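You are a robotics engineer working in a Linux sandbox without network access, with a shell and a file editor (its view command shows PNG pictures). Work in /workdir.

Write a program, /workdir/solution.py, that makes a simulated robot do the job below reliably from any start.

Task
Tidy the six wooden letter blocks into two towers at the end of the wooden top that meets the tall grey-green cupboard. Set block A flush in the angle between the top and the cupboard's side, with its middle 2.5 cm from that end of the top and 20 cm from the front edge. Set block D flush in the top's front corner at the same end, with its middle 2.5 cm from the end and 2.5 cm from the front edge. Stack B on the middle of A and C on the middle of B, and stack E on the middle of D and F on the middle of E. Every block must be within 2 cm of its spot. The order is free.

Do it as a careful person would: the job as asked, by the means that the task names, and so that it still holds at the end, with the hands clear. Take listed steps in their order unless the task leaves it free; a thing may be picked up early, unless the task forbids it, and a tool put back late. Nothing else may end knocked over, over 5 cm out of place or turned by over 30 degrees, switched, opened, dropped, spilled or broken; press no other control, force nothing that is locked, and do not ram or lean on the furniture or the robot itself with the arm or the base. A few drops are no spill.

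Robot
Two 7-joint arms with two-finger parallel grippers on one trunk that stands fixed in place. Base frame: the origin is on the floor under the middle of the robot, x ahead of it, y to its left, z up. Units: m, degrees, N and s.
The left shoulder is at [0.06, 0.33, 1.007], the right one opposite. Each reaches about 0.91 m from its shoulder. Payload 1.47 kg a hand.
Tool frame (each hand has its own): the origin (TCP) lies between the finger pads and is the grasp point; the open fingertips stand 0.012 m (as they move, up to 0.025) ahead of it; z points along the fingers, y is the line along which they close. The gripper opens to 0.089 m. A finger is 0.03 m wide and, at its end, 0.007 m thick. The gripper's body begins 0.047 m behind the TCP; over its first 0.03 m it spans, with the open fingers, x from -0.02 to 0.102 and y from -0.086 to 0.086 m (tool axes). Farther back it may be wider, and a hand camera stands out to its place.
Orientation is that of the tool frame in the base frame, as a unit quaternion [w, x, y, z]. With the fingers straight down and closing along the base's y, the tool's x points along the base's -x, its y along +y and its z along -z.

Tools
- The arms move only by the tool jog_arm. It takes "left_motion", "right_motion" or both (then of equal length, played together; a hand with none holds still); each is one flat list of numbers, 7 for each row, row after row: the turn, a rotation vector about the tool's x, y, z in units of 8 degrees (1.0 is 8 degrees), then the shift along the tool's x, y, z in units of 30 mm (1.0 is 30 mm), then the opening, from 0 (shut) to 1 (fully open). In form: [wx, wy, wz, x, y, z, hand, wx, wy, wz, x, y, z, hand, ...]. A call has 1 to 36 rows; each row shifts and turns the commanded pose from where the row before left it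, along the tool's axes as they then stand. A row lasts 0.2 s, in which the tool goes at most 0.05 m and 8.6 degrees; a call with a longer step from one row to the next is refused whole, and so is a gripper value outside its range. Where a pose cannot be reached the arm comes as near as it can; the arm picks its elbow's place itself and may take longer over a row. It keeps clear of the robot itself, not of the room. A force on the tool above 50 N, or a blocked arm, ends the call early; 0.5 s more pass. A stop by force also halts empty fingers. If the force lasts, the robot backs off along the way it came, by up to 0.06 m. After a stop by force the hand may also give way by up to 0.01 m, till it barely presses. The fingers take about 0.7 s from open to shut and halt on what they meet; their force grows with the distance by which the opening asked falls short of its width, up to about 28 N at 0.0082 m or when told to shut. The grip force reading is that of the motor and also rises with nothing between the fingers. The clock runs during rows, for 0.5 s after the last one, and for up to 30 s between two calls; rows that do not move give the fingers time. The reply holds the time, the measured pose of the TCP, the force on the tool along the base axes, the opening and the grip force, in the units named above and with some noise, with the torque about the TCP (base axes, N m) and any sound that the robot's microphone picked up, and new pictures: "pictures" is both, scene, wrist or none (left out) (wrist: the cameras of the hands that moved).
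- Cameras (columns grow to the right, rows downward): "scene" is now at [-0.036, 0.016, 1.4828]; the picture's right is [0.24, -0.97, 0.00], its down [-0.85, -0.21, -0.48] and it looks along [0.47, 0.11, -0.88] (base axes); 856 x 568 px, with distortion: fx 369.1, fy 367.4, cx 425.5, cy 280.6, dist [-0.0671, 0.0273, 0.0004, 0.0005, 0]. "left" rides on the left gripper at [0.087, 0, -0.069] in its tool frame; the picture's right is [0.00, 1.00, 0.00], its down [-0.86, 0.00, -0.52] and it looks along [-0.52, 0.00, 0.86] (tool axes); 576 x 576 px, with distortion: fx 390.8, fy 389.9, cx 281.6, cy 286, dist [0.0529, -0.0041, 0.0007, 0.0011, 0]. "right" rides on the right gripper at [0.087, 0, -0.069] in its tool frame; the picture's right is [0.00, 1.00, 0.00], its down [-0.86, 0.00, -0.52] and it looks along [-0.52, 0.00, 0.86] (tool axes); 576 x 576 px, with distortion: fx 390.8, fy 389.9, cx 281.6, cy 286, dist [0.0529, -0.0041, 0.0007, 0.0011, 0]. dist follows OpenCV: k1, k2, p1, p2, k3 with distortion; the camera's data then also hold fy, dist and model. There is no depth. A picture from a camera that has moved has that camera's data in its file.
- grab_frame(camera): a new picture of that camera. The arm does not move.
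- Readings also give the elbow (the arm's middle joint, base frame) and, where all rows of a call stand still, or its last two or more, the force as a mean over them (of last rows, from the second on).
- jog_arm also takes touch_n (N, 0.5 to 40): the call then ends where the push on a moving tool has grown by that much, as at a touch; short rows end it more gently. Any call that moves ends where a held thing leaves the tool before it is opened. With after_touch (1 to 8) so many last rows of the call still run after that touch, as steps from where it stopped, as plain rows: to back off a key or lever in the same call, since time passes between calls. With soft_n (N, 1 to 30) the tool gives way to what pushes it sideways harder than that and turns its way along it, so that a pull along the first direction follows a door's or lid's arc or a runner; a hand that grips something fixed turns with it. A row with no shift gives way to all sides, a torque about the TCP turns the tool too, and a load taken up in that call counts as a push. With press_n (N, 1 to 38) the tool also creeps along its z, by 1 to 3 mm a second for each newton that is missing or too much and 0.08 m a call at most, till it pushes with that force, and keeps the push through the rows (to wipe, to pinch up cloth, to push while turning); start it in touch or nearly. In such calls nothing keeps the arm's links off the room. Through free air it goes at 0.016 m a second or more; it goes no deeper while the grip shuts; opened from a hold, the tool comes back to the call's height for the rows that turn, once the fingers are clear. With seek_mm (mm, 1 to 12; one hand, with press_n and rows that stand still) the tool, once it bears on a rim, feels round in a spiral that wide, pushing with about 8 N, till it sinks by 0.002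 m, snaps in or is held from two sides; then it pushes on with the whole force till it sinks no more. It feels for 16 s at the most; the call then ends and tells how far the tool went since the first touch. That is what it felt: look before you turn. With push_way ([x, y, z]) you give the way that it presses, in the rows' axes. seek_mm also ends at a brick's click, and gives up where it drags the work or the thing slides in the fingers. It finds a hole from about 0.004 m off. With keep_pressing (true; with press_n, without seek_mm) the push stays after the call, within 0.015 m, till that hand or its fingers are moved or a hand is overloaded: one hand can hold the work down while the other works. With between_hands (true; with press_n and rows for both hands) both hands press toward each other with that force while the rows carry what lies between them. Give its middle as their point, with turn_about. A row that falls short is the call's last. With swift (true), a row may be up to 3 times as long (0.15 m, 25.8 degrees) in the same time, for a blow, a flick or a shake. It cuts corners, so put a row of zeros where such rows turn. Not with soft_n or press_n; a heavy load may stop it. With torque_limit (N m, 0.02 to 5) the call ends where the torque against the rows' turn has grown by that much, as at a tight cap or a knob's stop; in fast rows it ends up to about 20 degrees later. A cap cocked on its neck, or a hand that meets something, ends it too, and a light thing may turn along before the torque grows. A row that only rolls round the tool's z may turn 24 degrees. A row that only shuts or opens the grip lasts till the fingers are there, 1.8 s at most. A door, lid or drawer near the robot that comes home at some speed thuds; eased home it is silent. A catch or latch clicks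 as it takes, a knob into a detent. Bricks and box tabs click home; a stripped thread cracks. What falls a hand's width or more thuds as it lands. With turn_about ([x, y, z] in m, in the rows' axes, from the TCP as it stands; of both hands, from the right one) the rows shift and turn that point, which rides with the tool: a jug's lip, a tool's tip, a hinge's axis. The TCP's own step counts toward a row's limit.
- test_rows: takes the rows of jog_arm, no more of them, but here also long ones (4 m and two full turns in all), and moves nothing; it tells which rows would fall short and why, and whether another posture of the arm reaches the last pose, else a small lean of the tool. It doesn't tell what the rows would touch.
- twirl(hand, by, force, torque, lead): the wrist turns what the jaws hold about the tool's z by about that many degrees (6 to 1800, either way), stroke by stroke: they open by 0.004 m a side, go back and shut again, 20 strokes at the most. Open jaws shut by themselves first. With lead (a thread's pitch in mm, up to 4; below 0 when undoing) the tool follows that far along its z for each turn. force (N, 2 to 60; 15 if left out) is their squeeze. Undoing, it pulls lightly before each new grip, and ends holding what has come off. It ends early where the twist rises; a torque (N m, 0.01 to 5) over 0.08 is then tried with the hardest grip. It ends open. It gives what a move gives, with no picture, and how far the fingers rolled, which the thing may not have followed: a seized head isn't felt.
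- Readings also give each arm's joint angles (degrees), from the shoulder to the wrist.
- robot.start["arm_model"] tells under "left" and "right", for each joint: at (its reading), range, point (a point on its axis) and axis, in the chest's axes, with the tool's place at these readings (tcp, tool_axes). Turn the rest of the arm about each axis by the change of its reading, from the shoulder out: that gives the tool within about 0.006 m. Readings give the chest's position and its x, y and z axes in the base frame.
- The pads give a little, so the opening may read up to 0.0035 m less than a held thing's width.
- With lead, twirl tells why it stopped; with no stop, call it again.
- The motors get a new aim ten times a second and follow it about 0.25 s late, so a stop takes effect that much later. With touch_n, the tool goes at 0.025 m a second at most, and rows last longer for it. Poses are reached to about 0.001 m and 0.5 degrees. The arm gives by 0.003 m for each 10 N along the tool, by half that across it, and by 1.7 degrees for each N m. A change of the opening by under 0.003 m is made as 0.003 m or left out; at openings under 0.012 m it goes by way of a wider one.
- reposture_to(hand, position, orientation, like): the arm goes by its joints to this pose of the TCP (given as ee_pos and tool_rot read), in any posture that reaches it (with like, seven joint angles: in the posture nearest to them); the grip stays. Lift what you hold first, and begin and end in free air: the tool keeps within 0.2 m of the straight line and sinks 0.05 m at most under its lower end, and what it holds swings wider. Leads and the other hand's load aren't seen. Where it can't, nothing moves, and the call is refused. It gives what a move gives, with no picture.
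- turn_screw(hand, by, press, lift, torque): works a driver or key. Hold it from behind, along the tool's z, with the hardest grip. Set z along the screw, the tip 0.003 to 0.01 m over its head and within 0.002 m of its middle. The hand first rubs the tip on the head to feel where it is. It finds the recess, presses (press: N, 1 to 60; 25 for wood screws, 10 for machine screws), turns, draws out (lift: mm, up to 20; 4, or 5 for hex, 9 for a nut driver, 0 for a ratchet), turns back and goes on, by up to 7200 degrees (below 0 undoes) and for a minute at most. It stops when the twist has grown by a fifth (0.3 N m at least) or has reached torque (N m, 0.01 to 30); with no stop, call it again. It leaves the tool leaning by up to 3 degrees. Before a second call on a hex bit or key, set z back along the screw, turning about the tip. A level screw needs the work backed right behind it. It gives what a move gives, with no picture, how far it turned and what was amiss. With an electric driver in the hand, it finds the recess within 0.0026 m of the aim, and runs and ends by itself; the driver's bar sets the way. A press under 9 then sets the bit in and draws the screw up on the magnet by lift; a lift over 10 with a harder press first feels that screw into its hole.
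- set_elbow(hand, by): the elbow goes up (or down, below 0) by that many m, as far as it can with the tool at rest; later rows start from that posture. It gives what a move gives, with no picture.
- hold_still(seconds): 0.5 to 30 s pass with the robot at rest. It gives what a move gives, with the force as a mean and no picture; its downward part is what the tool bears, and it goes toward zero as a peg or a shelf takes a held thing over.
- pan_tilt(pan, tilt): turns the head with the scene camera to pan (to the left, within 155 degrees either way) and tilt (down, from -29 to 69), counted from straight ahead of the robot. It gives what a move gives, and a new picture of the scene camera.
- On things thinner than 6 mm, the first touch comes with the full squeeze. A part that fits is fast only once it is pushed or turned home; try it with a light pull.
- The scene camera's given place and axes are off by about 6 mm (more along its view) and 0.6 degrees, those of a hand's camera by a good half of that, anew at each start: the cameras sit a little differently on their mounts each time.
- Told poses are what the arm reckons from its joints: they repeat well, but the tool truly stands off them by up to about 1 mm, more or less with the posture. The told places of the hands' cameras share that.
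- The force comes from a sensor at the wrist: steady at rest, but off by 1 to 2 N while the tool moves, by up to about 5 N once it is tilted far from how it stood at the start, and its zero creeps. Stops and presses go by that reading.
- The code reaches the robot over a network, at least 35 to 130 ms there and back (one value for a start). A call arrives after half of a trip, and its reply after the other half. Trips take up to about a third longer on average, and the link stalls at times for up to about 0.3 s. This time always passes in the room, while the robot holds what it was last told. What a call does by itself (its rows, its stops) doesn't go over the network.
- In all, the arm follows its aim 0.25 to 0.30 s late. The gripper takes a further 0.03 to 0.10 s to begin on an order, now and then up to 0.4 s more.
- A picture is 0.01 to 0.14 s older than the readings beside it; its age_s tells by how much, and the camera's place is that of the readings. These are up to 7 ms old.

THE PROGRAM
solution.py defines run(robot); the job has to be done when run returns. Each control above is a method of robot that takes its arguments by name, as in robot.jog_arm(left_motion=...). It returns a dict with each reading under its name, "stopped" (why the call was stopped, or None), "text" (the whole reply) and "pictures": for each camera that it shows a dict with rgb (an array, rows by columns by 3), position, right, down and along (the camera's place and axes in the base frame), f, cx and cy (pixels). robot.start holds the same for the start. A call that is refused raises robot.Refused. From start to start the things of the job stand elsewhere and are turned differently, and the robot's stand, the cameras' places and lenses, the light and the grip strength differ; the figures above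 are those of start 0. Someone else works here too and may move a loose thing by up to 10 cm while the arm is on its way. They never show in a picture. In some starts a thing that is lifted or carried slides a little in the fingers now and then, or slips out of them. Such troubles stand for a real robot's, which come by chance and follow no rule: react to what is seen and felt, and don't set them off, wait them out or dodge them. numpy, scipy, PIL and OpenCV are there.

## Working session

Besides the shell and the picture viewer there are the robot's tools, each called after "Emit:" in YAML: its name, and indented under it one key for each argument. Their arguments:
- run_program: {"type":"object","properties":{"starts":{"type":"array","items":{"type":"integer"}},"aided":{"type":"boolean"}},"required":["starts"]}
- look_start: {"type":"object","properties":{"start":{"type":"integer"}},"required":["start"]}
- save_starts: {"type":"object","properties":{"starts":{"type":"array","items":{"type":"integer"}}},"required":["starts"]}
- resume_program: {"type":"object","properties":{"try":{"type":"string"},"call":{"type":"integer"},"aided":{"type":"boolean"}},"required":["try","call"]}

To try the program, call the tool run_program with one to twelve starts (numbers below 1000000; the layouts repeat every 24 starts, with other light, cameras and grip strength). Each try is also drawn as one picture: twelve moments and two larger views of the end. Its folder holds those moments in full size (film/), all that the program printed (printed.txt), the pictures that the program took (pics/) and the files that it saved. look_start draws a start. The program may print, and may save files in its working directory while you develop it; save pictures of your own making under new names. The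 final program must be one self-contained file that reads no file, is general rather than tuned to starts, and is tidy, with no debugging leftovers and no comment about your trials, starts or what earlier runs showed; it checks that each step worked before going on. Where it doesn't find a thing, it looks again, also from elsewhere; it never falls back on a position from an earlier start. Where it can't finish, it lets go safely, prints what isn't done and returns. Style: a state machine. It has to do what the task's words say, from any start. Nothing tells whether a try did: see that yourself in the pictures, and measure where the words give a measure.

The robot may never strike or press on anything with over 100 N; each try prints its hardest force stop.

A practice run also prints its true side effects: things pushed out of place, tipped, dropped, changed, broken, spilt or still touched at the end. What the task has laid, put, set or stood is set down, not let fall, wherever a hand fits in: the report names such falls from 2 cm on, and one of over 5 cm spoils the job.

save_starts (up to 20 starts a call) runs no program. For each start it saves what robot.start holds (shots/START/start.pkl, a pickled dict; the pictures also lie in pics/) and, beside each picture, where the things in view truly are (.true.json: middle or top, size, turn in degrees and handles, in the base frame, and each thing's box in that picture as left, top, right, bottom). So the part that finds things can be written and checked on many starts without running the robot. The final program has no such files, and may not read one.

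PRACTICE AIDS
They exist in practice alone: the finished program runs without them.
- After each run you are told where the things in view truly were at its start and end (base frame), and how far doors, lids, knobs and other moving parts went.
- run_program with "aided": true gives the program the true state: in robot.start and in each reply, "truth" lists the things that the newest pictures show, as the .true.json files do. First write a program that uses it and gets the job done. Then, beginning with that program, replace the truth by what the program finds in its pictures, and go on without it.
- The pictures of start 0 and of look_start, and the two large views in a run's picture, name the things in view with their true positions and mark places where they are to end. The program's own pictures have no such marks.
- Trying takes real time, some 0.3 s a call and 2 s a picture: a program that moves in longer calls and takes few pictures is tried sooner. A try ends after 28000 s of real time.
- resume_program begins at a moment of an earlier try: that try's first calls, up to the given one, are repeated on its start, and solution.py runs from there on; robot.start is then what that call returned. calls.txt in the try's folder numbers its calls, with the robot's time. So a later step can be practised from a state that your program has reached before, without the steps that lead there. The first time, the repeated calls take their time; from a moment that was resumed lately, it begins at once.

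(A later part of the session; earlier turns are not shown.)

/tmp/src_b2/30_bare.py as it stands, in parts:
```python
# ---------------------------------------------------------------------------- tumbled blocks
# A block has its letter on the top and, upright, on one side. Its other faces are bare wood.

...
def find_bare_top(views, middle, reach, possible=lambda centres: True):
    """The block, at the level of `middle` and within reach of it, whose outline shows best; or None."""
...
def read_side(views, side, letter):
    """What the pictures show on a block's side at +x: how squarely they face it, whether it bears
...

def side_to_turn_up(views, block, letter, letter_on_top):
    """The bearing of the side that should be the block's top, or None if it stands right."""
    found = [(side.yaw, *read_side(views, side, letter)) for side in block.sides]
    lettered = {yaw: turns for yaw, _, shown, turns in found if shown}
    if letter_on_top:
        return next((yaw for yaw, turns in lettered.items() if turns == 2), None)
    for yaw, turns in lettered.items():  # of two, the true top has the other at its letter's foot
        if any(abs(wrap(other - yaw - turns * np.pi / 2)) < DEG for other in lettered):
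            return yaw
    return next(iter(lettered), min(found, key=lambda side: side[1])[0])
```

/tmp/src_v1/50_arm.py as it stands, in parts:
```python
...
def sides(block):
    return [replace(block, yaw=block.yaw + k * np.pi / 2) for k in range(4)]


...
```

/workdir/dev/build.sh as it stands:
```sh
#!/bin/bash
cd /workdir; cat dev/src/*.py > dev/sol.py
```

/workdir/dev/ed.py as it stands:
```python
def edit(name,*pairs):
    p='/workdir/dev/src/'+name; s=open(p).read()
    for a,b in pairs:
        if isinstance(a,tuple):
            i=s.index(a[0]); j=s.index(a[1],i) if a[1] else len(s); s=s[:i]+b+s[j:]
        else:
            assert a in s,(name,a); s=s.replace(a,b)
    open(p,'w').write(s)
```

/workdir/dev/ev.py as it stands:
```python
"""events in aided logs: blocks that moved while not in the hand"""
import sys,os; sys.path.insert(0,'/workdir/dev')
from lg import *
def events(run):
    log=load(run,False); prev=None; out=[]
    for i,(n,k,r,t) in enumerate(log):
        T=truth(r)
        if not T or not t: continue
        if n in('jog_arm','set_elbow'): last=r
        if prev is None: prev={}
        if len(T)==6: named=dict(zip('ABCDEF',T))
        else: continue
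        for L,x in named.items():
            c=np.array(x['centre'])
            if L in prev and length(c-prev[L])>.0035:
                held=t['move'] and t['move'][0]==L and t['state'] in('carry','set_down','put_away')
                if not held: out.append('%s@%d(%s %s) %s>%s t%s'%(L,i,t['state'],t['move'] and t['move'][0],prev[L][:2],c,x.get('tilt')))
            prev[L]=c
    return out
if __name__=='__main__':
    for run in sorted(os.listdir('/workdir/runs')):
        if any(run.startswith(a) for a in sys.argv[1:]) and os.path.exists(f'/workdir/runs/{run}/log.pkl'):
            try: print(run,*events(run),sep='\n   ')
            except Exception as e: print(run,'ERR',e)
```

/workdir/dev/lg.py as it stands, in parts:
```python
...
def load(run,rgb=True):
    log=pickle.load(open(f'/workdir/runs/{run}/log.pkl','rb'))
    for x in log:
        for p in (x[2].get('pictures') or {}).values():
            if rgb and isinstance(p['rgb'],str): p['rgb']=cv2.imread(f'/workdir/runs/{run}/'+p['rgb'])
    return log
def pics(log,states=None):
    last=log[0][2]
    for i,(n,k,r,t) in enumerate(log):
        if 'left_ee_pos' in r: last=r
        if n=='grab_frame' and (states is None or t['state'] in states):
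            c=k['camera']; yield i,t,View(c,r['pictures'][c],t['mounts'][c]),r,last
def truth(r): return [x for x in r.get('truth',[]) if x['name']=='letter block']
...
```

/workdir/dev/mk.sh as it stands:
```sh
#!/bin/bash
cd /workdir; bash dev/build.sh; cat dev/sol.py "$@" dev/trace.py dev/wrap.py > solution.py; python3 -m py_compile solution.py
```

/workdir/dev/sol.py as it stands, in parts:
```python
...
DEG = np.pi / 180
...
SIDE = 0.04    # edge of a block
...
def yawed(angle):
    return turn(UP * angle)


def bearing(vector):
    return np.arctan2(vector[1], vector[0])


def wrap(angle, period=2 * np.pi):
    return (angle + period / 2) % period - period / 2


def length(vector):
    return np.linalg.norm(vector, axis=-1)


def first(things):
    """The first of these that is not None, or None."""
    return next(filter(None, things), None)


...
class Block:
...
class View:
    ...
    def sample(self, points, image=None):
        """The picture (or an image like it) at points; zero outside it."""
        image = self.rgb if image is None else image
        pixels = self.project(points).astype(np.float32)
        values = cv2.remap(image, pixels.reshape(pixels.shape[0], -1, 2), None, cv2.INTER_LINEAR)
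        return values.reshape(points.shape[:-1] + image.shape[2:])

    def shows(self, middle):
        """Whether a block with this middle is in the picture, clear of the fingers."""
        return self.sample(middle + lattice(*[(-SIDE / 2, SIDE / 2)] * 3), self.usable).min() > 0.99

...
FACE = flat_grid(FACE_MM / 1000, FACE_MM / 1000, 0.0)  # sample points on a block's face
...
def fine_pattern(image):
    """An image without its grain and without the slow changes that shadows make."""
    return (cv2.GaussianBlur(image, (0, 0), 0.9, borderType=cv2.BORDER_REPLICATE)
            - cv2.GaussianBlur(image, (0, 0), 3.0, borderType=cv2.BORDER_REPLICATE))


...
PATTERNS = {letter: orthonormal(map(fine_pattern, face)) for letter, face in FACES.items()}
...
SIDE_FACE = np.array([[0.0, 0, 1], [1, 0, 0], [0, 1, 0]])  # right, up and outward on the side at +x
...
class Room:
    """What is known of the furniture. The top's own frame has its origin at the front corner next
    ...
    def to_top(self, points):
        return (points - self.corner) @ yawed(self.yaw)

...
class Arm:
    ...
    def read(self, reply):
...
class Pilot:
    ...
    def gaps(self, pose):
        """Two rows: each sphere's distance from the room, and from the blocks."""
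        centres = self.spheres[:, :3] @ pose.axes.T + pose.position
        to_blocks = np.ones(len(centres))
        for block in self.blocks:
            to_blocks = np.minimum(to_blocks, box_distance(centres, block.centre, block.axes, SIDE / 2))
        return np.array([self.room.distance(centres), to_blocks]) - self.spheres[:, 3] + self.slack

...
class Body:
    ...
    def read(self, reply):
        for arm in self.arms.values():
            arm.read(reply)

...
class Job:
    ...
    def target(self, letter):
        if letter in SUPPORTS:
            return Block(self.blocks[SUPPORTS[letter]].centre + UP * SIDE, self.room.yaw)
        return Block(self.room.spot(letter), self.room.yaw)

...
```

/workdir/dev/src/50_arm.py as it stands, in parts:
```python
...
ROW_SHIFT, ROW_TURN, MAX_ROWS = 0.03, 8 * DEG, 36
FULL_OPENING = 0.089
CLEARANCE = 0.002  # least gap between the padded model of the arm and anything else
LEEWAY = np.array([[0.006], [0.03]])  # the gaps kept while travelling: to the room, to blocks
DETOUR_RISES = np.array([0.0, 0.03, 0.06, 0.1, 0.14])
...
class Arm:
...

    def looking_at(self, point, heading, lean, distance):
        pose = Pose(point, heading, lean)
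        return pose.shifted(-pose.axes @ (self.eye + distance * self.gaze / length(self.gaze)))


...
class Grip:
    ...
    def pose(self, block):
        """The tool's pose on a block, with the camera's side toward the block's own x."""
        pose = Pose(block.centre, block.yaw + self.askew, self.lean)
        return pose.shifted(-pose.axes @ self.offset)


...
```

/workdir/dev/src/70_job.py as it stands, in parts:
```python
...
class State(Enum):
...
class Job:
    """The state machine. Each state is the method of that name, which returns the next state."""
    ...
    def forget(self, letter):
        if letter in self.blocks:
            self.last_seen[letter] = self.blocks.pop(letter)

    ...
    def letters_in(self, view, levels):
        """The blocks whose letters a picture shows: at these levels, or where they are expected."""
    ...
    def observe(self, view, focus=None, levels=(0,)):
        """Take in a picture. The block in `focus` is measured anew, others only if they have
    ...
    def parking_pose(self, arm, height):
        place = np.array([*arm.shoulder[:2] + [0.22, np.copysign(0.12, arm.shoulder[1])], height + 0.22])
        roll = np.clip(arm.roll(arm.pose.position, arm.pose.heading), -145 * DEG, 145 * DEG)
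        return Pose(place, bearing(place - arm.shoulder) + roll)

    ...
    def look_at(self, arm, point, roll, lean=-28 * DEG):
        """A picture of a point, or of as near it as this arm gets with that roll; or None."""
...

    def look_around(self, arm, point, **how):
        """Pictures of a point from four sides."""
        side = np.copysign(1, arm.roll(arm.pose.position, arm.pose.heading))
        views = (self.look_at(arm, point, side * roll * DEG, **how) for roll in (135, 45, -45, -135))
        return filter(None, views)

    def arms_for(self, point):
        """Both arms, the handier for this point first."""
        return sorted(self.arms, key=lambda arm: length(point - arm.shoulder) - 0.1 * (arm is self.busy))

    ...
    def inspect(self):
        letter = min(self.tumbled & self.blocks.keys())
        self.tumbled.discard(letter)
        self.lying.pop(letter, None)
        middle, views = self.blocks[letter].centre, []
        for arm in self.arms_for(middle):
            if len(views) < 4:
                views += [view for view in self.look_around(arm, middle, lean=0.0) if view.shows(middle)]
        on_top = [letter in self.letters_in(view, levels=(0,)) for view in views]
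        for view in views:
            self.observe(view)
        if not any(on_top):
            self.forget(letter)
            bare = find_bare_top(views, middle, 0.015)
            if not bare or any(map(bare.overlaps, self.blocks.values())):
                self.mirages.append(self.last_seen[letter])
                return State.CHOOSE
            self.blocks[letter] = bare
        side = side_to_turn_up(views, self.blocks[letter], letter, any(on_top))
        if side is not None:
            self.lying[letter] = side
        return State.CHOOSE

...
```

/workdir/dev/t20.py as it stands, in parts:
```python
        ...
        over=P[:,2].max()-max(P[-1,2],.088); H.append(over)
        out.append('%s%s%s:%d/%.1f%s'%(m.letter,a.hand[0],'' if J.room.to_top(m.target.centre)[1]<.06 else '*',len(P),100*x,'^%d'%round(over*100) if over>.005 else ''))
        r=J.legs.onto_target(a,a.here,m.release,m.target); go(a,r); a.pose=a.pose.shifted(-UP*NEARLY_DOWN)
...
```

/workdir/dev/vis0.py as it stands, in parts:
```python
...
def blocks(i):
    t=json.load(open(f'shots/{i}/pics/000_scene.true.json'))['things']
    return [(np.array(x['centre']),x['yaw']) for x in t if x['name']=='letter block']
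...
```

View /tmp/m.png

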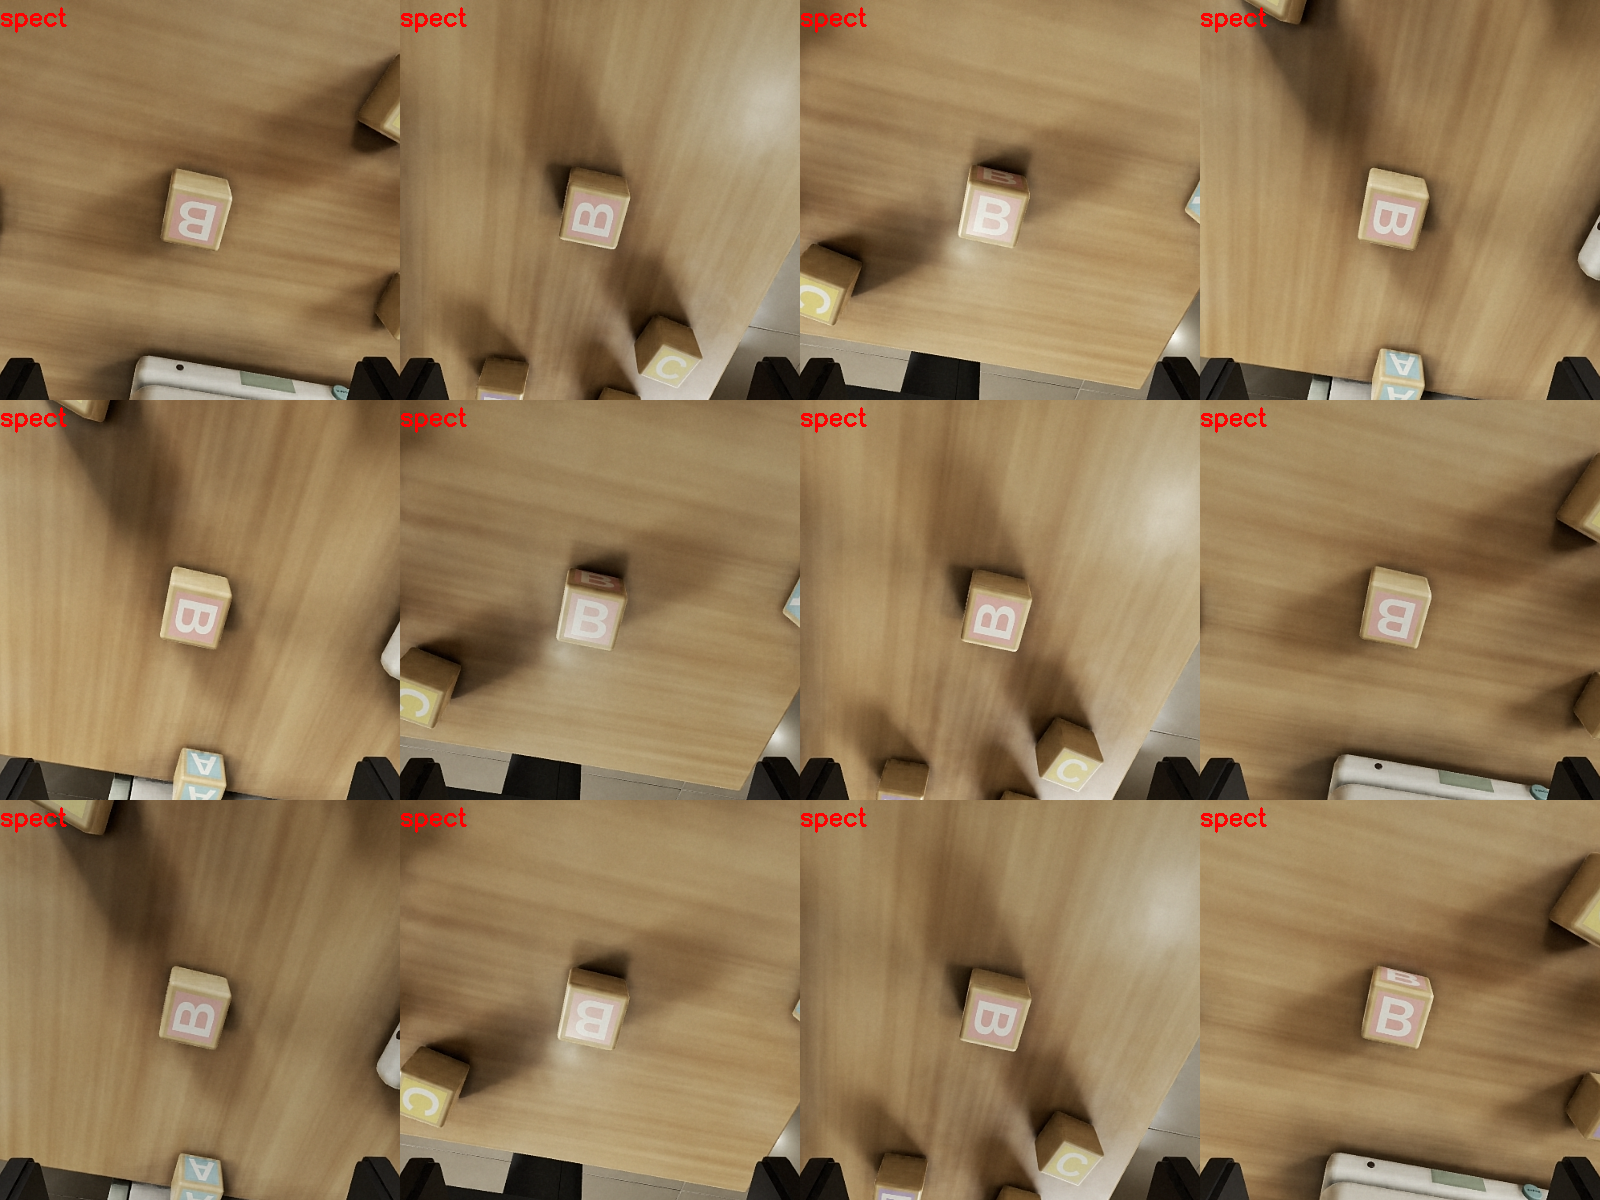

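```bash
cd /workdir/dev; cat src/20_letters.py
```

```text
# ---------------------------------------------------------------------------- letters

def arc(x, y, rx, ry, start, end):
    angles = np.linspace(start, end, 14) * DEG
    return list(zip(x + rx * np.cos(angles), y + ry * np.sin(angles)))


# The letters' strokes in mm from the panel's middle, x to the right and y up.
STROKES = {
    "A": [[(-10.6, -14), (0, 14), (10.2, -14)], [(-6, -4), (6, -4)]],
    "B": [[(-8, -14), (-8, 14)], [(-7, 10), *arc(2.5, 5.2, 4.6, 4.8, 90, -90), (-7, 0.4)],
          [*arc(3, -4.8, 5.5, 5.2, 90, -90), (-7, -10)]],
    "C": [arc(0.7, 0, 9.6, 10.7, 41, 322)],
    "D": [[(-8.2, -14), (-8.2, 14)], [(-7, 10), *arc(0.6, 0, 8.2, 10, 90, -90), (-7, -10)]],
    "E": [[(-7, -14), (-7, 14)], [(-7, 10.2), (7.7, 10.2)], [(-7, 0.1), (6.6, 0.1)],
          [(-7, -10.2), (8.4, -10.2)]],
    "F": [[(-6.2, -14), (-6.2, 14)], [(-6, 10.2), (7.1, 10.2)], [(-6, -1.2), (6.7, -1.2)]],
}
STROKE_WIDTH, LETTER_HEIGHT = 4.6, 25.0
FACE_MM = np.arange(-18.0, 18.5)
FACE = flat_grid(FACE_MM / 1000, FACE_MM / 1000, 0.0)  # sample points on a block's face
IN_PANEL = (np.abs(FACE[..., :2]).max(axis=-1) < PANEL / 2 - 0.0015).ravel()


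def fine_pattern(image):
    """An image without its grain and without the slow changes that shadows make."""
    return (cv2.GaussianBlur(image, (0, 0), 0.9, borderType=cv2.BORDER_REPLICATE)
            - cv2.GaussianBlur(image, (0, 0), 3.0, borderType=cv2.BORDER_REPLICATE))


def draw_face(strokes):
    """Two images on FACE: the panel and the letter."""
    fine = lattice(*[np.arange(-18.4, 18.5, 0.2)] * 2)
    ink = np.zeros(fine.shape[:2], np.uint8)
    for stroke in strokes:
        corners = np.round((np.array(stroke)[:, ::-1] + 18.4) * 5).astype(np.int32)
        cv2.polylines(ink, [corners], False, 1, round(STROKE_WIDTH * 5))
    ink[np.abs(fine[..., 1]) > LETTER_HEIGHT / 2] = 0
    panel = np.abs(fine).max(axis=-1) < PANEL * 500
    return [ndimage.gaussian_filter(layer.astype(np.float32), 3)[2::5, 2::5] for layer in (panel, ink)]


def orthonormal(images):
    """Columns that hold what each image adds to those before it."""
    basis, scales = np.linalg.qr(np.column_stack([image.ravel() for image in images]))
    return (basis * np.sign(np.diag(scales))).astype(np.float32)


FACES = {letter: draw_face(strokes) for letter, strokes in STROKES.items()}
PATTERNS = {letter: orthonormal(map(fine_pattern, face)) for letter, face in FACES.items()}
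READINGS = list(itertools.product(LETTERS, range(4)))  # a letter, and its quarter turns
# For the first search, on every other point: even or sloping light, then each reading's patterns.
SLOPES = [FACE[::2, ::2, 0] ** i * FACE[::2, ::2, 1] ** j for i, j in ((0, 0), (1, 0), (0, 1), (1, 1))]
COARSE_PATTERNS = np.column_stack([orthonormal(SLOPES)] + [
    orthonormal(SLOPES + [np.rot90(image, k)[::2, ::2] for image in FACES[letter]])[:, -2:]
    for letter, k in READINGS])


@dataclass
class Sighting:
    """A letter panel seen on a block's top."""
    letter: str
    block: Block
    pixel: np.ndarray
    size: float        # apparent size over the true size
    below: float       # how far the panel lies below the camera
    quality: float     # share of the face's contrast that panel and letter explain
    legibility: float  # how well the inside of the panel matches the letter
    ink: float         # the letter's contrast over the panel's

    @property
    def faint(self):
        """Only F, which is white on cream, stands out so little from its panel."""
        return self.ink < 0.3

    @property
    def clear(self):
        legible = self.legibility > 0.55 or self.quality > 0.8 if self.faint else self.legibility > 0.8
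        return (legible and self.faint == (self.letter == "F") and self.quality > 0.65
                and abs(self.size - 1) < min(0.025 + 0.008 / self.below, 0.1))


def face_pattern(view, height, x, y, yaw, size=1.0):
    colours = view.sample(size * FACE @ yawed(yaw).T + [x, y, height], view.hues)
    return fine_pattern(colours).reshape(-1, 3)


def legibility(face, letter):
    panel, ink = PATTERNS[letter].T
    paleness = (face - np.outer(panel, panel @ face))[IN_PANEL] @ [1, 0.5, 0]
    return paleness @ ink[IN_PANEL] / (length(paleness) * length(ink[IN_PANEL]) + 1e-9)


def fit_panel(view, height, letter, guess):
    """Align a letter's pattern with the picture, from a guess of x, y and yaw."""
    basis = PATTERNS[letter]
    unit = np.array([0.001, 0.001, 0.05, 0.05])

    def misfit(pose):
        face = face_pattern(view, height, *pose)
        return (face - basis @ (basis.T @ face)).ravel() / (np.linalg.norm(face) + 0.01)

    pose = np.array([*guess, 1.0])
    for _ in range(12):
        slopes = np.column_stack([misfit(pose + step) - misfit(pose - step)
                                  for step in np.diag(0.25 * unit)]) / 0.5
        change = np.clip(np.linalg.lstsq(slopes, -misfit(pose), rcond=None)[0], -1.5, 1.5)
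        pose += change * unit
        if np.abs(change).max() < 0.02:
            break
    face, middle = face_pattern(view, height, *pose), np.array([*pose[:2], height])
    panel, ink = length(basis.T @ face)
    return Sighting(letter, Block(middle - UP * SIDE / 2, wrap(pose[2])), view.project(middle), pose[3],
                    below=view.position[2] - height,
                    quality=(panel ** 2 + ink ** 2) / (np.sum(face ** 2) + 0.01),
                    legibility=legibility(face, letter), ink=ink / (panel + 1e-9))


def read_panel(view, height, spot):
    """The letter panel that best fits the picture within a few mm of a spot, or None."""
    span, size = np.arange(-28, 29) / 1000, len(FACE_MM)
    patch = flat_grid(span, span, 0.0)
    yaws = np.arange(0, 90, 7.5) * DEG
    hues = view.sample(np.array([patch @ yawed(yaw).T for yaw in yaws]) + [*spot, height], view.hues)
    windows = np.lib.stride_tricks.sliding_window_view(
        hues - hues.mean(axis=(0, 1, 2)), (size, size), axis=(1, 2))[..., ::2, ::2]
    windows = windows.reshape(*windows.shape[:4], -1)
    parts = np.sum((windows @ COARSE_PATTERNS) ** 2, axis=3)
    contrast = np.einsum("...ck,...ck->...", windows, windows) - parts[..., :len(SLOPES)].sum(axis=-1)
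    scores = (parts[..., len(SLOPES)::2] + parts[..., len(SLOPES) + 1::2]) / (contrast[..., None] + 0.1)
    if scores.max() < 0.4:
        return None
    yaw, i, j, reading = np.unravel_index(scores.argmax(), scores.shape)
    letter, k = READINGS[reading]
    offset = yawed(yaws[yaw]) @ patch[i + size // 2, j + size // 2]
    seen = fit_panel(view, height, letter, (*(spot + offset[:2]), yaws[yaw] + k * np.pi / 2))
    # A faint letter hardly counts beside the panel's rim, so read it again without the rim.
    poses = [(*seen.block.centre[:2], seen.block.yaw + k * np.pi / 2) for k in range(4)]
    faces = [face_pattern(view, height, *pose, seen.size) for pose in poses]
    readings = [(letter, k) for letter, k in READINGS if (letter == "F") == seen.faint]
    letter, k = max(readings, key=lambda reading: legibility(faces[reading[1]], reading[0]))
    return seen if (letter, k) == (seen.letter, 0) else fit_panel(view, height, letter, poses[k])


def find_panels(view, height, middle, reach):
    """The letter panels that lie at this height within `reach` of `middle`."""
    step = 0.002
    span = np.arange(-reach - 0.03, reach + 0.03, step)
    grid = flat_grid(middle[0] + span, middle[1] + span, height)
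    blue = np.log(np.maximum(view.sample(grid)[..., 2], 50))
    radius = length(lattice(*[np.arange(-15, 16) * step] * 2))
    disc, ring = radius < 0.014, (radius > 0.022) & (radius < 0.03)
    paler = cv2.filter2D(blue, -1, disc / disc.sum() - ring / ring.sum())
    peaks = np.argwhere((paler == ndimage.maximum_filter(paler, 11)) & (paler > 0.15))
    peaks = sorted(map(tuple, peaks), key=lambda peak: -paler[peak])[:24]
    seen = (read_panel(view, height, grid[peak][:2]) for peak in peaks)
    return [sighting for sighting in seen if sighting and sighting.clear]
```

```bash
cd /workdir/dev; cat > /tmp/e.py <<'E'
import sys; sys.path.insert(0,'/workdir/dev')
from ed import edit
edit('30_bare.py',
("# A block has its letter on the top and, upright, on one side. Its other faces are bare wood.",
 "# A block has its letter on the top and, upright, on the side at that letter's foot. The rest is bare wood."),
(("def side_to_turn_up(",None),
'''def side_to_turn_up(views, block, letter, letter_on_top):
    """The bearing of the side that should be the block's top, or None if it stands right. With a
    letter on top, the block's own y must point to that letter's head."""
    found = [(side.yaw, *read_side(views, side, letter)) for side in block.sides]
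    lettered = {yaw: turns for yaw, _, shown, turns in found if shown}
    if letter_on_top:
        head = found[1][0]
        return head if head in lettered else None
    for yaw, turns in lettered.items():  # of two, the true top has the other at its letter's foot
        if any(abs(wrap(other - yaw - turns * np.pi / 2)) < DEG for other in lettered):
            return yaw
    return next(iter(lettered), min(found, key=lambda side: side[1])[0])
'''))
edit('70_job.py',
(("        on_top = [letter in self.letters_in","        if side is not None:"),
'''        on_top = first(self.letters_in(view, levels=(0,)).get(letter) for view in views)
        for view in views:
            self.observe(view)
        self.forget(letter)
        block = on_top or find_bare_top(views, middle, 0.015)
        if not block or any(map(block.overlaps, self.blocks.values())):
            self.mirages.append(self.last_seen[letter])
            return State.CHOOSE
        self.blocks[letter] = block
        side = side_to_turn_up(views, block, letter, bool(on_top))
'''))
E
python3 /tmp/e.py; cd ..; bash dev/build.sh; cd dev; cat > t21.py <<'E'
"""replay inspections: python3 t21.py prefixes"""
import sys,os; sys.path.insert(0,'/workdir/dev')
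from lg import *
for run in sorted(os.listdir('/workdir/runs')):
    if not run.startswith(tuple(sys.argv[1:])) or not os.path.exists(f'/workdir/runs/{run}/gaps.pkl'): continue
    if 'inspect' not in open(f'/workdir/runs/{run}/printed.txt').read(): continue
    log=load(run); groups=[]
    for i,t,v,r,last in pics(log):
        if t['state']!='inspect': groups.append([]); continue
        if not groups: groups.append([])
        groups[-1].append((i,t,v,r))
    for g in filter(None,groups):
        i,t=g[0][:2]; L=t['move'] and t['move'][0]
        if L not in t['blocks']: continue
        J=Job.__new__(Job); J.room=Room(*t['room'][:2]); J.blocks={k:Block(*v) for k,v in t['blocks'].items()}
        mid=J.blocks[L].centre; views=[x[2] for x in g if x[2].shows(mid)]
        T=[y for x in g for y in truth(x[3]) if length(np.array(y['centre'])-mid)<.03]
        on=first(J.letters_in(v,(0,)).get(L) for v in views)
        b=on or find_bare_top(views,mid,.015)
        s=b and side_to_turn_up(views,b,L,bool(on))
        print(run,i,L,len(g),len(views),'top' if on else 'bare' if b else 'none','side',s and round(wrap(s)/DEG),'| tilt',T and T[0].get('tilt'),'err',b and T and ((b.centre-T[0]['centre'])[:2]*1000).round(), b and [int(read_side(views,x,L)[1]) for x in b.sides])
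E
OMP_NUM_THREADS=1 python3 t21.py 01 02
```

```text
015_start14 77 C 4 4 bare side 40 | tilt 90 err [-1. -1.] [0, 0, 0, 0]
015_start14 101 C 4 4 bare side -142 | tilt 90 err [-1. -1.] [0, 0, 0, 0]
015_start14 119 C 4 4 bare side -90 | tilt 180 err [-1. -1.] [0, 0, 0, 1]
015_start14 137 C 4 4 bare side -180 | tilt 180 err [-0. -1.] [0, 0, 1, 0]
015_start14 156 C 4 4 top side 180 | tilt 90 err [ 0. -2.] [0, 1, 0, 0]
015_start14 205 F 4 4 top side None | tilt 0 err [-0. -2.] [0, 0, 0, 1]
015_start9 104 F 4 4 top side None | tilt 0 err [-1.  1.] [0, 0, 1, 0]
016_start15 83 D 4 4 top side -122 | tilt 90 err [ 1. -1.] [0, 1, 0, 0]
016_start15 115 E 4 4 bare side 55 | tilt 90 err [0. 0.] [0, 1, 0, 0]
016_start15 141 E 4 4 bare side -179 | tilt 90 err [ 0. -0.] [0, 0, 1, 0]
016_start15 160 E 4 4 bare side -180 | tilt 90 err [-0. -0.] [0, 0, 1, 0]
016_start15 179 E 4 4 bare side -180 | tilt 90 err [-0. -0.] [0, 0, 1, 0]
016_start15 198 E 4 4 bare side -180 | tilt 90 err [ 0. -1.] [0, 0, 1, 0]
016_start15 217 E 4 4 bare side -180 | tilt 90 err [-0. -0.] [0, 0, 1, 0]
016_start15 236 E 4 4 bare side -180 | tilt 90 err [ 0. -0.] [0, 0, 1, 0]
016_start18 50 A 4 4 top side None | tilt 90 err [-0. -0.] [0, 0, 0, 0]
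016_start18 75 A 4 4 top side 129 | tilt 90 err [-1. -0.] [0, 1, 0, 0]
016_start18 94 A 4 4 top side None | tilt 0 err [-1. -1.] [0, 0, 0, 0]
016_start18 165 F 4 4 top side None | tilt 0 err [-1. -1.] [0, 0, 0, 1]
016_start23 133 E 4 4 bare side -57 | tilt 180 err [-0. -0.] [0, 0, 0, 0]
016_start28 94 E 4 4 top side None | tilt 0 err [ 0. -0.] [0, 0, 0, 1]
016_start28 118 E 4 4 bare side -139 | tilt [] err [] [0, 0, 1, 0]
016_start28 137 E 4 4 bare side -180 | tilt 180 err [ 0. -0.] [0, 0, 1, 0]
016_start28 155 E 4 4 top side -89 | tilt 90 err [1. 1.] [0, 1, 0, 0]
016_start28 174 E 4 4 top side None | tilt 0 err [0. 0.] [0, 0, 0, 1]
019_start29 69 B 4 0 none side None | tilt 90 err None None
019_start29 85 B 3 0 none side None | tilt [] err None None
019_start29 252 A 4 4 top side None | tilt 0 err [ 0. -1.] [0, 0, 0, 0]
019_start33 93 D 4 4 bare side -169 | tilt 90 err [-1.  1.] [0, 0, 1, 0]
019_start33 111 D 4 4 top side None | tilt 0 err [0. 1.] [0, 0, 0, 1]
019_start33 130 D 4 4 top side None | tilt 90 err [1. 0.] [0, 0, 0, 0]
019_start38 48 A 4 4 top side None | tilt 0 err [ 0. -1.] [0, 0, 0, 1]
019_start38 85 C 4 4 top side None | tilt 0 err [-0. -0.] [0, 0, 0, 0]
020_start29 15 B 8 7 bare side 112 | tilt 90 err [-2. -0.] [0, 1, 0, 0]
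020_start29 44 B 4 4 bare side 0.0 | tilt 90 err [-1.  0.] [1, 1, 0, 0]
020_start29 90 B 4 4 bare side 154 | tilt 90 err [-1.  0.] [0, 0, 0, 0]
020_start29 111 B 4 4 top side 0 | tilt 90 err [ 0. -1.] [0, 1, 0, 0]
020_start29 127 B 4 4 top side 0 | tilt 90 err [ 0. -0.] [0, 1, 0, 0]
020_start29 145 B 4 4 top side 179 | tilt 90 err [-1. -1.] [0, 1, 0, 0]
020_start29 206 F 4 4 top side None | tilt 0 err [ 0. -0.] [0, 0, 0, 1]
```

```bash
cd /workdir/dev; cat > /tmp/p.py <<'E'
s=open('t21.py').read()
s=s.replace("for run in sorted(","""def rs(views, side, letter):
    axes, middle = side.axes @ SIDE_FACE, side.centre + side.axes[:, 0] * SIDE / 2
    def squareness(view):
        way = view.position - middle
        return way @ axes[:, 2] / length(way) * view.sample(FACE @ axes.T + middle, view.usable).min()
    view, shares = max(views, key=squareness), []
    for k, x, y in itertools.product(range(4), *[(-0.0015, 0, 0.0015)] * 2):
        points = (FACE @ yawed(k * np.pi / 2).T + [x, y, 0]) @ axes.T + middle
        face = fine_pattern(view.sample(points, view.hues)).reshape(-1, 3)
        shares.append(np.sum((PATTERNS[letter].T @ face) ** 2) / (np.sum(face ** 2) + 0.01))
    return '%d/%d'%(squareness(view)*100,max(shares)*100)
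for run in sorted(""",1).replace("[int(read_side(views,x,L)[1]) for x in b.sides]","' '.join(rs(views,x,L) for x in b.sides)")
open('t22.py','w').write(s)
E
python3 /tmp/p.py; OMP_NUM_THREADS=1 python3 t22.py 01 02 | cut -c1-130
```

```text
015_start14 77 C 4 4 bare side 40 | tilt 90 err [-1. -1.] 21/36 21/7 22/7 21/8
015_start14 101 C 4 4 bare side -142 | tilt 90 err [-1. -1.] 21/36 21/6 20/12 20/6
015_start14 119 C 4 4 bare side -90 | tilt 180 err [-1. -1.] 26/10 28/14 26/12 25/59
015_start14 137 C 4 4 bare side -180 | tilt 180 err [-0. -1.] 26/10 26/18 26/52 26/19
015_start14 156 C 4 4 top side 180 | tilt 90 err [ 0. -2.] 26/10 26/47 26/11 26/24
015_start14 205 F 4 4 top side None | tilt 0 err [-0. -2.] 26/12 26/13 26/20 26/50
015_start9 104 F 4 4 top side None | tilt 0 err [-1.  1.] 20/8 20/6 20/59 19/16
016_start15 83 D 4 4 top side -122 | tilt 90 err [ 1. -1.] 21/8 21/59 21/13 21/16
016_start15 115 E 4 4 bare side 55 | tilt 90 err [0. 0.] 22/9 21/44 21/20 22/20
016_start15 141 E 4 4 bare side -179 | tilt 90 err [ 0. -0.] 24/9 24/11 24/63 24/21
016_start15 160 E 4 4 bare side -180 | tilt 90 err [-0. -0.] 24/11 24/11 24/62 24/19
016_start15 179 E 4 4 bare side -180 | tilt 90 err [-0. -0.] 24/8 24/14 24/62 24/18
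016_start15 198 E 4 4 bare side -180 | tilt 90 err [ 0. -1.] 24/13 24/16 24/54 24/22
016_start15 217 E 4 4 bare side -180 | tilt 90 err [-0. -0.] 24/12 24/10 24/65 24/15
016_start15 236 E 4 4 bare side -180 | tilt 90 err [ 0. -0.] 24/9 24/12 24/66 24/15
016_start18 50 A 4 4 top side None | tilt 90 err [-0. -0.] 25/10 25/22 26/6 25/13
016_start18 75 A 4 4 top side 129 | tilt 90 err [-1. -0.] 26/10 26/50 26/17 26/18
016_start18 94 A 4 4 top side None | tilt 0 err [-1. -1.] 19/14 19/10 19/23 19/64
016_start18 165 F 4 4 top side None | tilt 0 err [-1. -1.] 26/11 27/20 26/6 26/49
016_start23 133 E 4 4 bare side -57 | tilt 180 err [-0. -0.] 28/31 28/9 28/15 28/21
016_start28 94 E 4 4 top side None | tilt 0 err [ 0. -0.] 22/10 22/11 22/12 22/49
016_start28 118 E 4 4 bare side -139 | tilt [] err [] 24/16 24/10 24/70 25/18
016_start28 137 E 4 4 bare side -180 | tilt 180 err [ 0. -0.] 24/16 24/21 25/72 24/17
016_start28 155 E 4 4 top side -89 | tilt 90 err [1. 1.] 25/8 25/66 25/9 25/8
016_start28 174 E 4 4 top side None | tilt 0 err [0. 0.] 25/11 25/16 25/7 25/69
019_start29 69 B 4 0 none side None | tilt 90 err None None
019_start29 85 B 3 0 none side None | tilt [] err None None
019_start29 252 A 4 4 top side None | tilt 0 err [ 0. -1.] 18/23 17/22 18/20 18/39
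019_start33 93 D 4 4 bare side -169 | tilt 90 err [-1.  1.] 26/14 26/14 26/72 26/31
019_start33 111 D 4 4 top side None | tilt 0 err [0. 1.] 26/12 27/11 27/16 26/44
019_start33 130 D 4 4 top side None | tilt 90 err [1. 0.] 17/11 16/31 17/16 17/18
019_start38 48 A 4 4 top side None | tilt 0 err [ 0. -1.] 21/9 20/17 20/20 21/70
019_start38 85 C 4 4 top side None | tilt 0 err [-0. -0.] 26/11 26/10 26/14 27/37
020_start29 15 B 8 7 bare side 112 | tilt 90 err [-2. -0.] 15/15 42/50 49/20 3/2
020_start29 44 B 4 4 bare side 0.0 | tilt 90 err [-1.  0.] 27/42 27/48 27/23 26/8
020_start29 90 B 4 4 bare side 154 | tilt 90 err [-1.  0.] 21/2 21/27 21/37 21/33
020_start29 111 B 4 4 top side 0 | tilt 90 err [ 0. -1.] 26/12 26/54 26/27 26/23
020_start29 127 B 4 4 top side 0 | tilt 90 err [ 0. -0.] 26/11 26/51 26/24 26/18
020_start29 145 B 4 4 top side 179 | tilt 90 err [-1. -1.] 26/14 26/46 26/13 26/13
020_start29 206 F 4 4 top side None | tilt 0 err [ 0. -0.] 25/16 24/16 25/12 24/51
```

```bash
cd /workdir/dev; cat > /tmp/e.py <<'E'
import sys; sys.path.insert(0,'/workdir/dev')
from ed import edit
edit('70_job.py',
(("    def look_around(","    def arms_for("),
'''    def look_around(self, arm, point):
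        """Pictures of a point from four sides."""
        rolls = arm.in_turn(np.array([135, 45, -45, -135]) * DEG)
        return filter(None, (self.look_at(arm, point, roll) for roll in rolls))

    def look_at_sides(self, arm, block):
        """Pictures that show a block's top, each with another of its sides."""
        views = []
        for roll in arm.in_turn([arm.roll(block.centre, side.yaw) for side in block.sides]):
            before = block.centre + yawed(bearing(block.centre - arm.shoulder) + roll)[:, 0] * 0.08
            roll = arm.roll(before, bearing(before - block.centre))
            views.append(self.look_at(arm, before, np.clip(roll, -EASY_ROLL, EASY_ROLL), lean=0.0))
        return [view for view in views if view and view.shows(block.centre)]

'''),
("                views += [view for view in self.look_around(arm, middle, lean=0.0) if view.shows(middle)]\n",
 "                views += self.look_at_sides(arm, self.blocks[letter])\n"),
("-145 * DEG, 145 * DEG)","-EASY_ROLL, EASY_ROLL)"))
edit('50_arm.py',
("FULL_OPENING = 0.089\n","FULL_OPENING = 0.089\nEASY_ROLL = 145 * DEG  # the wrist rolls this far either way in any posture\n"),
("    def looking_at(",
'''    def in_turn(self, rolls):
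        """These rolls in the order that takes the least turning."""
        return sorted(rolls, reverse=bool(self.roll(self.pose.position, self.pose.heading) > 0))

    def looking_at('''))
E
python3 /tmp/e.py; cd ..; bash dev/mk.sh dev/x_tumble.py; df -h /workdir | tail -1
```

```text
/dev/vda        252G  3.5G   78G   5% /
```

```bash
cd /workdir/dev; python3 - <<'E'
from ed import edit
edit('70_job.py',("            roll = arm.roll(before, bearing(before - block.centre))\n",""))
E
cd ..; bash dev/mk.sh dev/x_tumble.py
```

```text
(no output)
```

Emit:
run_program:
  starts: [39,41,50]
  aided: true

```text
start 39: the program ran to its end; ended at 414 s after 172 calls; force stops 0; side effects: none; picture: runs/021_start39/film.png
truly, at the start (base frame, m): letter block middle [0.569, 0.24, 0.87], turned -89.0 degrees; letter block middle [0.55, 0.056, 0.87], turned 90.0 degrees; letter block middle [0.43, 0.056, 0.87], turned 90.0 degrees; letter block middle [0.43, 0.236, 0.87], turned 90.0 degrees; letter block middle [0.552, 0.135, 0.87], turned 158.0 degrees; letter block middle [0.448, 0.137, 0.87], turned -94.0 degrees; used nappy middle [0.46, 0.35, 0.877]; baby scale tare button middle [0.544, 0.48, 0.877], slid to -0.0 (shut 0.0, open 0.002); fresh nappy middle [0.45, 0.53, 0.861]; wipes warmer power button middle [0.661, 0.13, 0.87], slid to -0.0 (shut 0.0, open 0.002)
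truly, at the end (base frame, m): letter block middle [0.556, -0.194, 0.87], turned -180.0 degrees; letter block middle [0.557, -0.194, 0.91], turned 89.0 degrees; letter block middle [0.557, -0.194, 0.95], turned 90.0 degrees; letter block middle [0.381, -0.198, 0.87], turned 0.0 degrees; letter block middle [0.38, -0.198, 0.91], turned 90.0 degrees; letter block middle [0.38, -0.198, 0.95], turned -90.0 degrees; linen cupboard door middle [0.488, -0.484, 1.07], turned to 0.0 degrees (shut 0.0, open 100.0); fresh nappy middle [0.45, 0.53, 0.861]; used nappy middle [0.46, 0.35, 0.877]; baby scale tare button middle [0.544, 0.48, 0.877], slid to -0.0 (shut 0.0, open 0.002); bath thermometer middle [0.44, 0.736, 0.862], turned 90.0 degrees; folded bath towel middle [0.674, -0.382, 1.032], turned -90.0 degrees; folded bath towel middle [0.677, -0.379, 0.97], turned -90.0 degrees; folded bath towel middle [0.677, -0.383, 0.908], turned -91.0 degrees
truly, parts that move: baby scale tare button slides from 0 (shut) to 2 (open) mm: -0 at the start, -0 to -0 on the way, -0 at the end; wipes warmer power button slides from 0 (shut) to 2 (open) mm: -0 at the start, -0 to -0 on the way, -0 at the end; bath thermometer power button slides from 0 (shut) to 2 (open) mm: -0 at the start, -0 to -0 on the way, -0 at the end; linen cupboard door turns from 0 (shut) to 100 (open) degrees: 0 at the start, 0 to 0 on the way, 0 at the end; wipes warmer lid turns from 0 (shut) to 105 (open) degrees: -0 at the start, -0 to -0 on the way, -0 at the end; top care drawer slides from 0 (shut) to 376 (open) mm: 0 at the start, 0 to 0 on the way, 0 at the end; cleaning cupboard door turns from 0 (shut) to 100 (open) degrees: 0 at the start, 0 to 0 on the way, 0 at the end
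room [ 0.3559 -0.223   0.8498] -0.02 0.112 ABCDEF
38 A:l l-38 h1>90 [0.576 0.237 0.87 ]
48 choose>INSPECT
56 inspect {'C': 90} 0
56 A:l l26 h-90>90 
67 B:l l40 h90>90 
78 C:l l33TIP h90>0 [ 0.516 -0.003  0.87 ]
88 choose>SEARCH
96 search>INSPECT
104 inspect {'C': -180} 0
104 C:l l33TIP h-180>-90 [ 0.516 -0.063  0.87 ]
115 choose>INSPECT
123 inspect {} 0
123 C:l l26 h90>90 
134 D:l l0 h-90>180 
144 E:l l0 h-111>180 
155 F:l l0 h86>90 
Both towers stand.
cpu 78

start 41: the program ran to its end; ended at 523 s after 167 calls; force stops 0; side effects: none; picture: runs/021_start41/film.png
truly, at the start (base frame, m): letter block middle [0.7, 0.23, 0.87], turned 90.0 degrees; letter block middle [0.713, 0.073, 0.87], turned 40.0 degrees; letter block middle [0.592, 0.063, 0.87], turned 22.0 degrees; letter block middle [0.58, 0.23, 0.87], turned 90.0 degrees; letter block middle [0.71, 0.14, 0.87], turned 90.0 degrees; letter block middle [0.59, 0.14, 0.87], turned 90.0 degrees; bath thermometer power button middle [0.59, 0.695, 0.875], slid to -0.0 (shut 0.0, open 0.002); bath thermometer middle [0.59, 0.736, 0.862], turned 90.0 degrees; fresh nappy middle [0.6, 0.53, 0.861]
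truly, at the end (base frame, m): letter block middle [0.706, -0.199, 0.87], turned -82.0 degrees; letter block middle [0.706, -0.197, 0.91], turned -82.0 degrees; letter block middle [0.706, -0.195, 0.95], turned 106.0 degrees; letter block middle [0.532, -0.196, 0.87], turned 90.0 degrees; letter block middle [0.532, -0.196, 0.91], turned 90.0 degrees; letter block middle [0.533, -0.196, 0.95], turned 90.0 degrees; linen cupboard door middle [0.638, -0.484, 1.07], turned to 0.0 degrees (shut 0.0, open 100.0); fresh nappy middle [0.6, 0.53, 0.861]; used nappy middle [0.61, 0.35, 0.877]; bath thermometer power button middle [0.59, 0.695, 0.875], slid to -0.0 (shut 0.0, open 0.002)
truly, parts that move: bath thermometer power button slides from 0 (shut) to 2 (open) mm: -0 at the start, -0 to -0 on the way, -0 at the end; linen cupboard door turns from 0 (shut) to 100 (open) degrees: 0 at the start, 0 to 0 on the way, 0 at the end; wipes warmer power button slides from 0 (shut) to 2 (open) mm: -0 at the start, -0 to -0 on the way, -0 at the end; wipes warmer lid turns from 0 (shut) to 105 (open) degrees: -0 at the start, -0 to -0 on the way, -0 at the end; baby scale tare button slides from 0 (shut) to 2 (open) mm: -0 at the start, -0 to -0 on the way, -0 at the end; top care drawer slides from 0 (shut) to 376 (open) mm: 0 at the start, 0 to 0 on the way, 0 at the end; cleaning cupboard door turns from 0 (shut) to 100 (open) degrees: 0 at the start, 0 to 0 on the way, 0 at the end
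room [ 0.5054 -0.2202  0.8511] -0.2 0.077 ABCDEF
38 A:l l13 h-90>-158 [0.727 0.239 0.871]
48 choose>INSPECT
56 inspect {'C': 29} 0
56 A:l l26 h-158>180 [ 0.696 -0.091  0.871]
67 A:r l40 h180>98 
80 B:r l33 h-140>98 
91 choose>SEARCH
93 search>CHOOSE
93 C:r l0 h-61>90 [0.606 0.029 0.871]
96 approach>CHOOSE
96 C:r l0 h-68>90 [0.606 0.029 0.871]
106 choose>INSPECT
114 inspect {} 0
114 C:r l40 h179>106 
126 D:l l13 h-180>180 
138 E:l l13 h-180>180 
149 F:l l26 h90>90 
Both towers stand.
cpu 247

start 50: the program ran to its end; ended at 595 s after 202 calls; force stops 0; side effects: none; picture: runs/021_start50/film.png
truly, at the start (base frame, m): letter block middle [0.65, 0.121, 0.87], turned 90.0 degrees; letter block middle [0.643, -0.042, 0.87], turned 125.0 degrees; letter block middle [0.53, -0.059, 0.87], turned 90.0 degrees; letter block middle [0.53, 0.121, 0.87], turned 90.0 degrees; letter block middle [0.647, 0.037, 0.87], turned -170.0 degrees; letter block middle [0.549, 0.022, 0.87], turned 111.0 degrees; bath thermometer power button middle [0.54, 0.645, 0.875], slid to -0.0 (shut 0.0, open 0.002); bath thermometer middle [0.54, 0.686, 0.862], turned 90.0 degrees; fresh nappy middle [0.55, 0.48, 0.861]; baby scale tare button middle [0.644, 0.43, 0.877], slid to -0.0 (shut 0.0, open 0.002); used nappy middle [0.56, 0.3, 0.877]
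truly, at the end (base frame, m): letter block middle [0.656, -0.248, 0.87], turned -90.0 degrees; letter block middle [0.657, -0.247, 0.91], turned 90.0 degrees; letter block middle [0.657, -0.247, 0.95], turned -164.0 degrees; letter block middle [0.482, -0.249, 0.87], turned 90.0 degrees; letter block middle [0.482, -0.249, 0.91], turned -180.0 degrees; letter block middle [0.484, -0.25, 0.95], turned 90.0 degrees; linen cupboard door middle [0.588, -0.534, 1.07], turned to 0.0 degrees (shut 0.0, open 100.0); fresh nappy middle [0.55, 0.48, 0.861]; used nappy middle [0.56, 0.3, 0.877]; bath thermometer power button middle [0.54, 0.645, 0.875], slid to -0.0 (shut 0.0, open 0.002); bath thermometer middle [0.54, 0.686, 0.862], turned 90.0 degrees; baby scale tare button middle [0.644, 0.43, 0.877], slid to -0.0 (shut 0.0, open 0.002)
truly, parts that move: bath thermometer power button slides from 0 (shut) to 2 (open) mm: -0 at the start, -0 to -0 on the way, -0 at the end; baby scale tare button slides from 0 (shut) to 2 (open) mm: -0 at the start, -0 to -0 on the way, -0 at the end; linen cupboard door turns from 0 (shut) to 100 (open) degrees: 0 at the start, 0 to 0 on the way, 0 at the end; wipes warmer power button slides from 0 (shut) to 2 (open) mm: -0 at the start, -0 to -0 on the way, -0 at the end; wipes warmer lid turns from 0 (shut) to 105 (open) degrees: -0 at the start, -0 to -0 on the way, -0 at the end; cleaning cupboard door turns from 0 (shut) to 100 (open) degrees: 0 at the start, 0 to 0 on the way, 0 at the end
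room [ 0.4559 -0.273   0.8496] -0.09 0.1 ABCDEF
38 A:r l-50TIP h90>180 [ 0.616 -0.143  0.87 ]
50 choose>INSPECT
58 inspect {'C': 90, 'A': -180} 0
58 A:r l33TIP h-180>0 [ 0.646 -0.143  0.87 ]
70 choose>INSPECT
78 inspect {'C': 90} 0
78 A:r l26 h-180>90 
88 B:r l26 h125>90 
99 C:r l33TIP h90>0 [ 0.616 -0.083  0.87 ]
109 choose>SEARCH
111 search>INSPECT
121 inspect {'C': -180} 0
121 C:l l33TIP h-180>0 [ 0.616 -0.083  0.87 ]
132 choose>INSPECT
140 inspect {} 0
140 C:l l13 h-180>158 [ 0.586 -0.143  0.87 ]
150 C:l l40 h69>106 
162 D:l l13 h180>180 
173 E:l l13 h100>90 
185 F:l l26 h111>90 
Both towers stand.
cpu 478
```

```bash
cd /workdir/dev; sed -i "s/i,t=g\[0\]\[:2\]; L=t\['move'\] and t\['move'\]\[0\]/i,t=g[0][:2]; L=t['move'] and t['move'][0]/" t22.py; OMP_NUM_THREADS=1 python3 t22.py 021 | cut -c1-130; python3 ev.py 021 | cut -c1-150; python3 - <<'E'
s=open('t20.py').read()
s=s.replace("'^%d'%round(over*100) if over>.005 else ''))","('^%d'%round(over*100) if over>.005 else '')+('~%d'%round(wrap(m.target.yaw-J.room.yaw,np.pi/2)/DEG) if abs(wrap(m.target.yaw-J.room.yaw,np.pi/2))>.02 and J.room.to_top(m.target.centre)[1]<.06 else '')))")
open('t20.py','w').write(s)
E
OMP_NUM_THREADS=1 python3 t20.py 014 015 016 018 019 021 | grep '[~N*]'
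```

```text
021_start39 50 A 4 4 top side None | tilt 0 err [-1. -1.] 51/9 51/4 49/16 51/74
021_start39 98 C 4 4 bare side -180 | tilt 90 err [-1. -1.] 51/10 51/32 51/81 51/78
021_start39 117 C 4 4 top side None | tilt 0 err [-1. -0.] 51/24 51/12 37/16 44/67
021_start41 50 A 4 4 top side None | tilt 0 err [1. 0.] 18/8 52/15 52/20 36/62
021_start41 108 C 4 4 top side None | tilt 0 err [-1.  1.] 51/17 51/21 28/16 33/34
021_start50 52 A 4 4 bare side -180 | tilt 90 err [0. 0.] 44/19 51/70 51/72 29/7
021_start50 72 A 4 4 top side None | tilt 0 err [0. 0.] 35/10 48/23 50/15 27/64
021_start50 115 C 4 4 bare side -180 | tilt 90 err [-1.  1.] 18/21 18/25 51/76 24/52
021_start50 134 C 4 4 top side None | tilt 0 err [-0.  0.] 51/15 25/15 17/10 31/64
021_start39
021_start41
021_start50
17 Al*:15/0.0 Ar:14/0.0~8 Br:19/0.0~8 Cr:16/0.8~16 Dl:23/1.3 El:17/1.8 Fl:20/2.3 196
3 Al*:15/0.0 Ar:10/0.0~16 Br*:7/0.0 Br:13/0.1~16 Cr*:12/0.8 Cr:14/0.6~20 Dr:21/1.7 Er:18/1.5 Fr:20/2.4 49
23 Al*:15/0.0 Ar:7/0.0 Br:14/0.1~8 Cr:12/1.4~12 Dr:21/1.7 El:17/1.8 Fl:18/2.4 76
```

```bash
cd /workdir; bash dev/mk.sh
```

```text
(no output)
```

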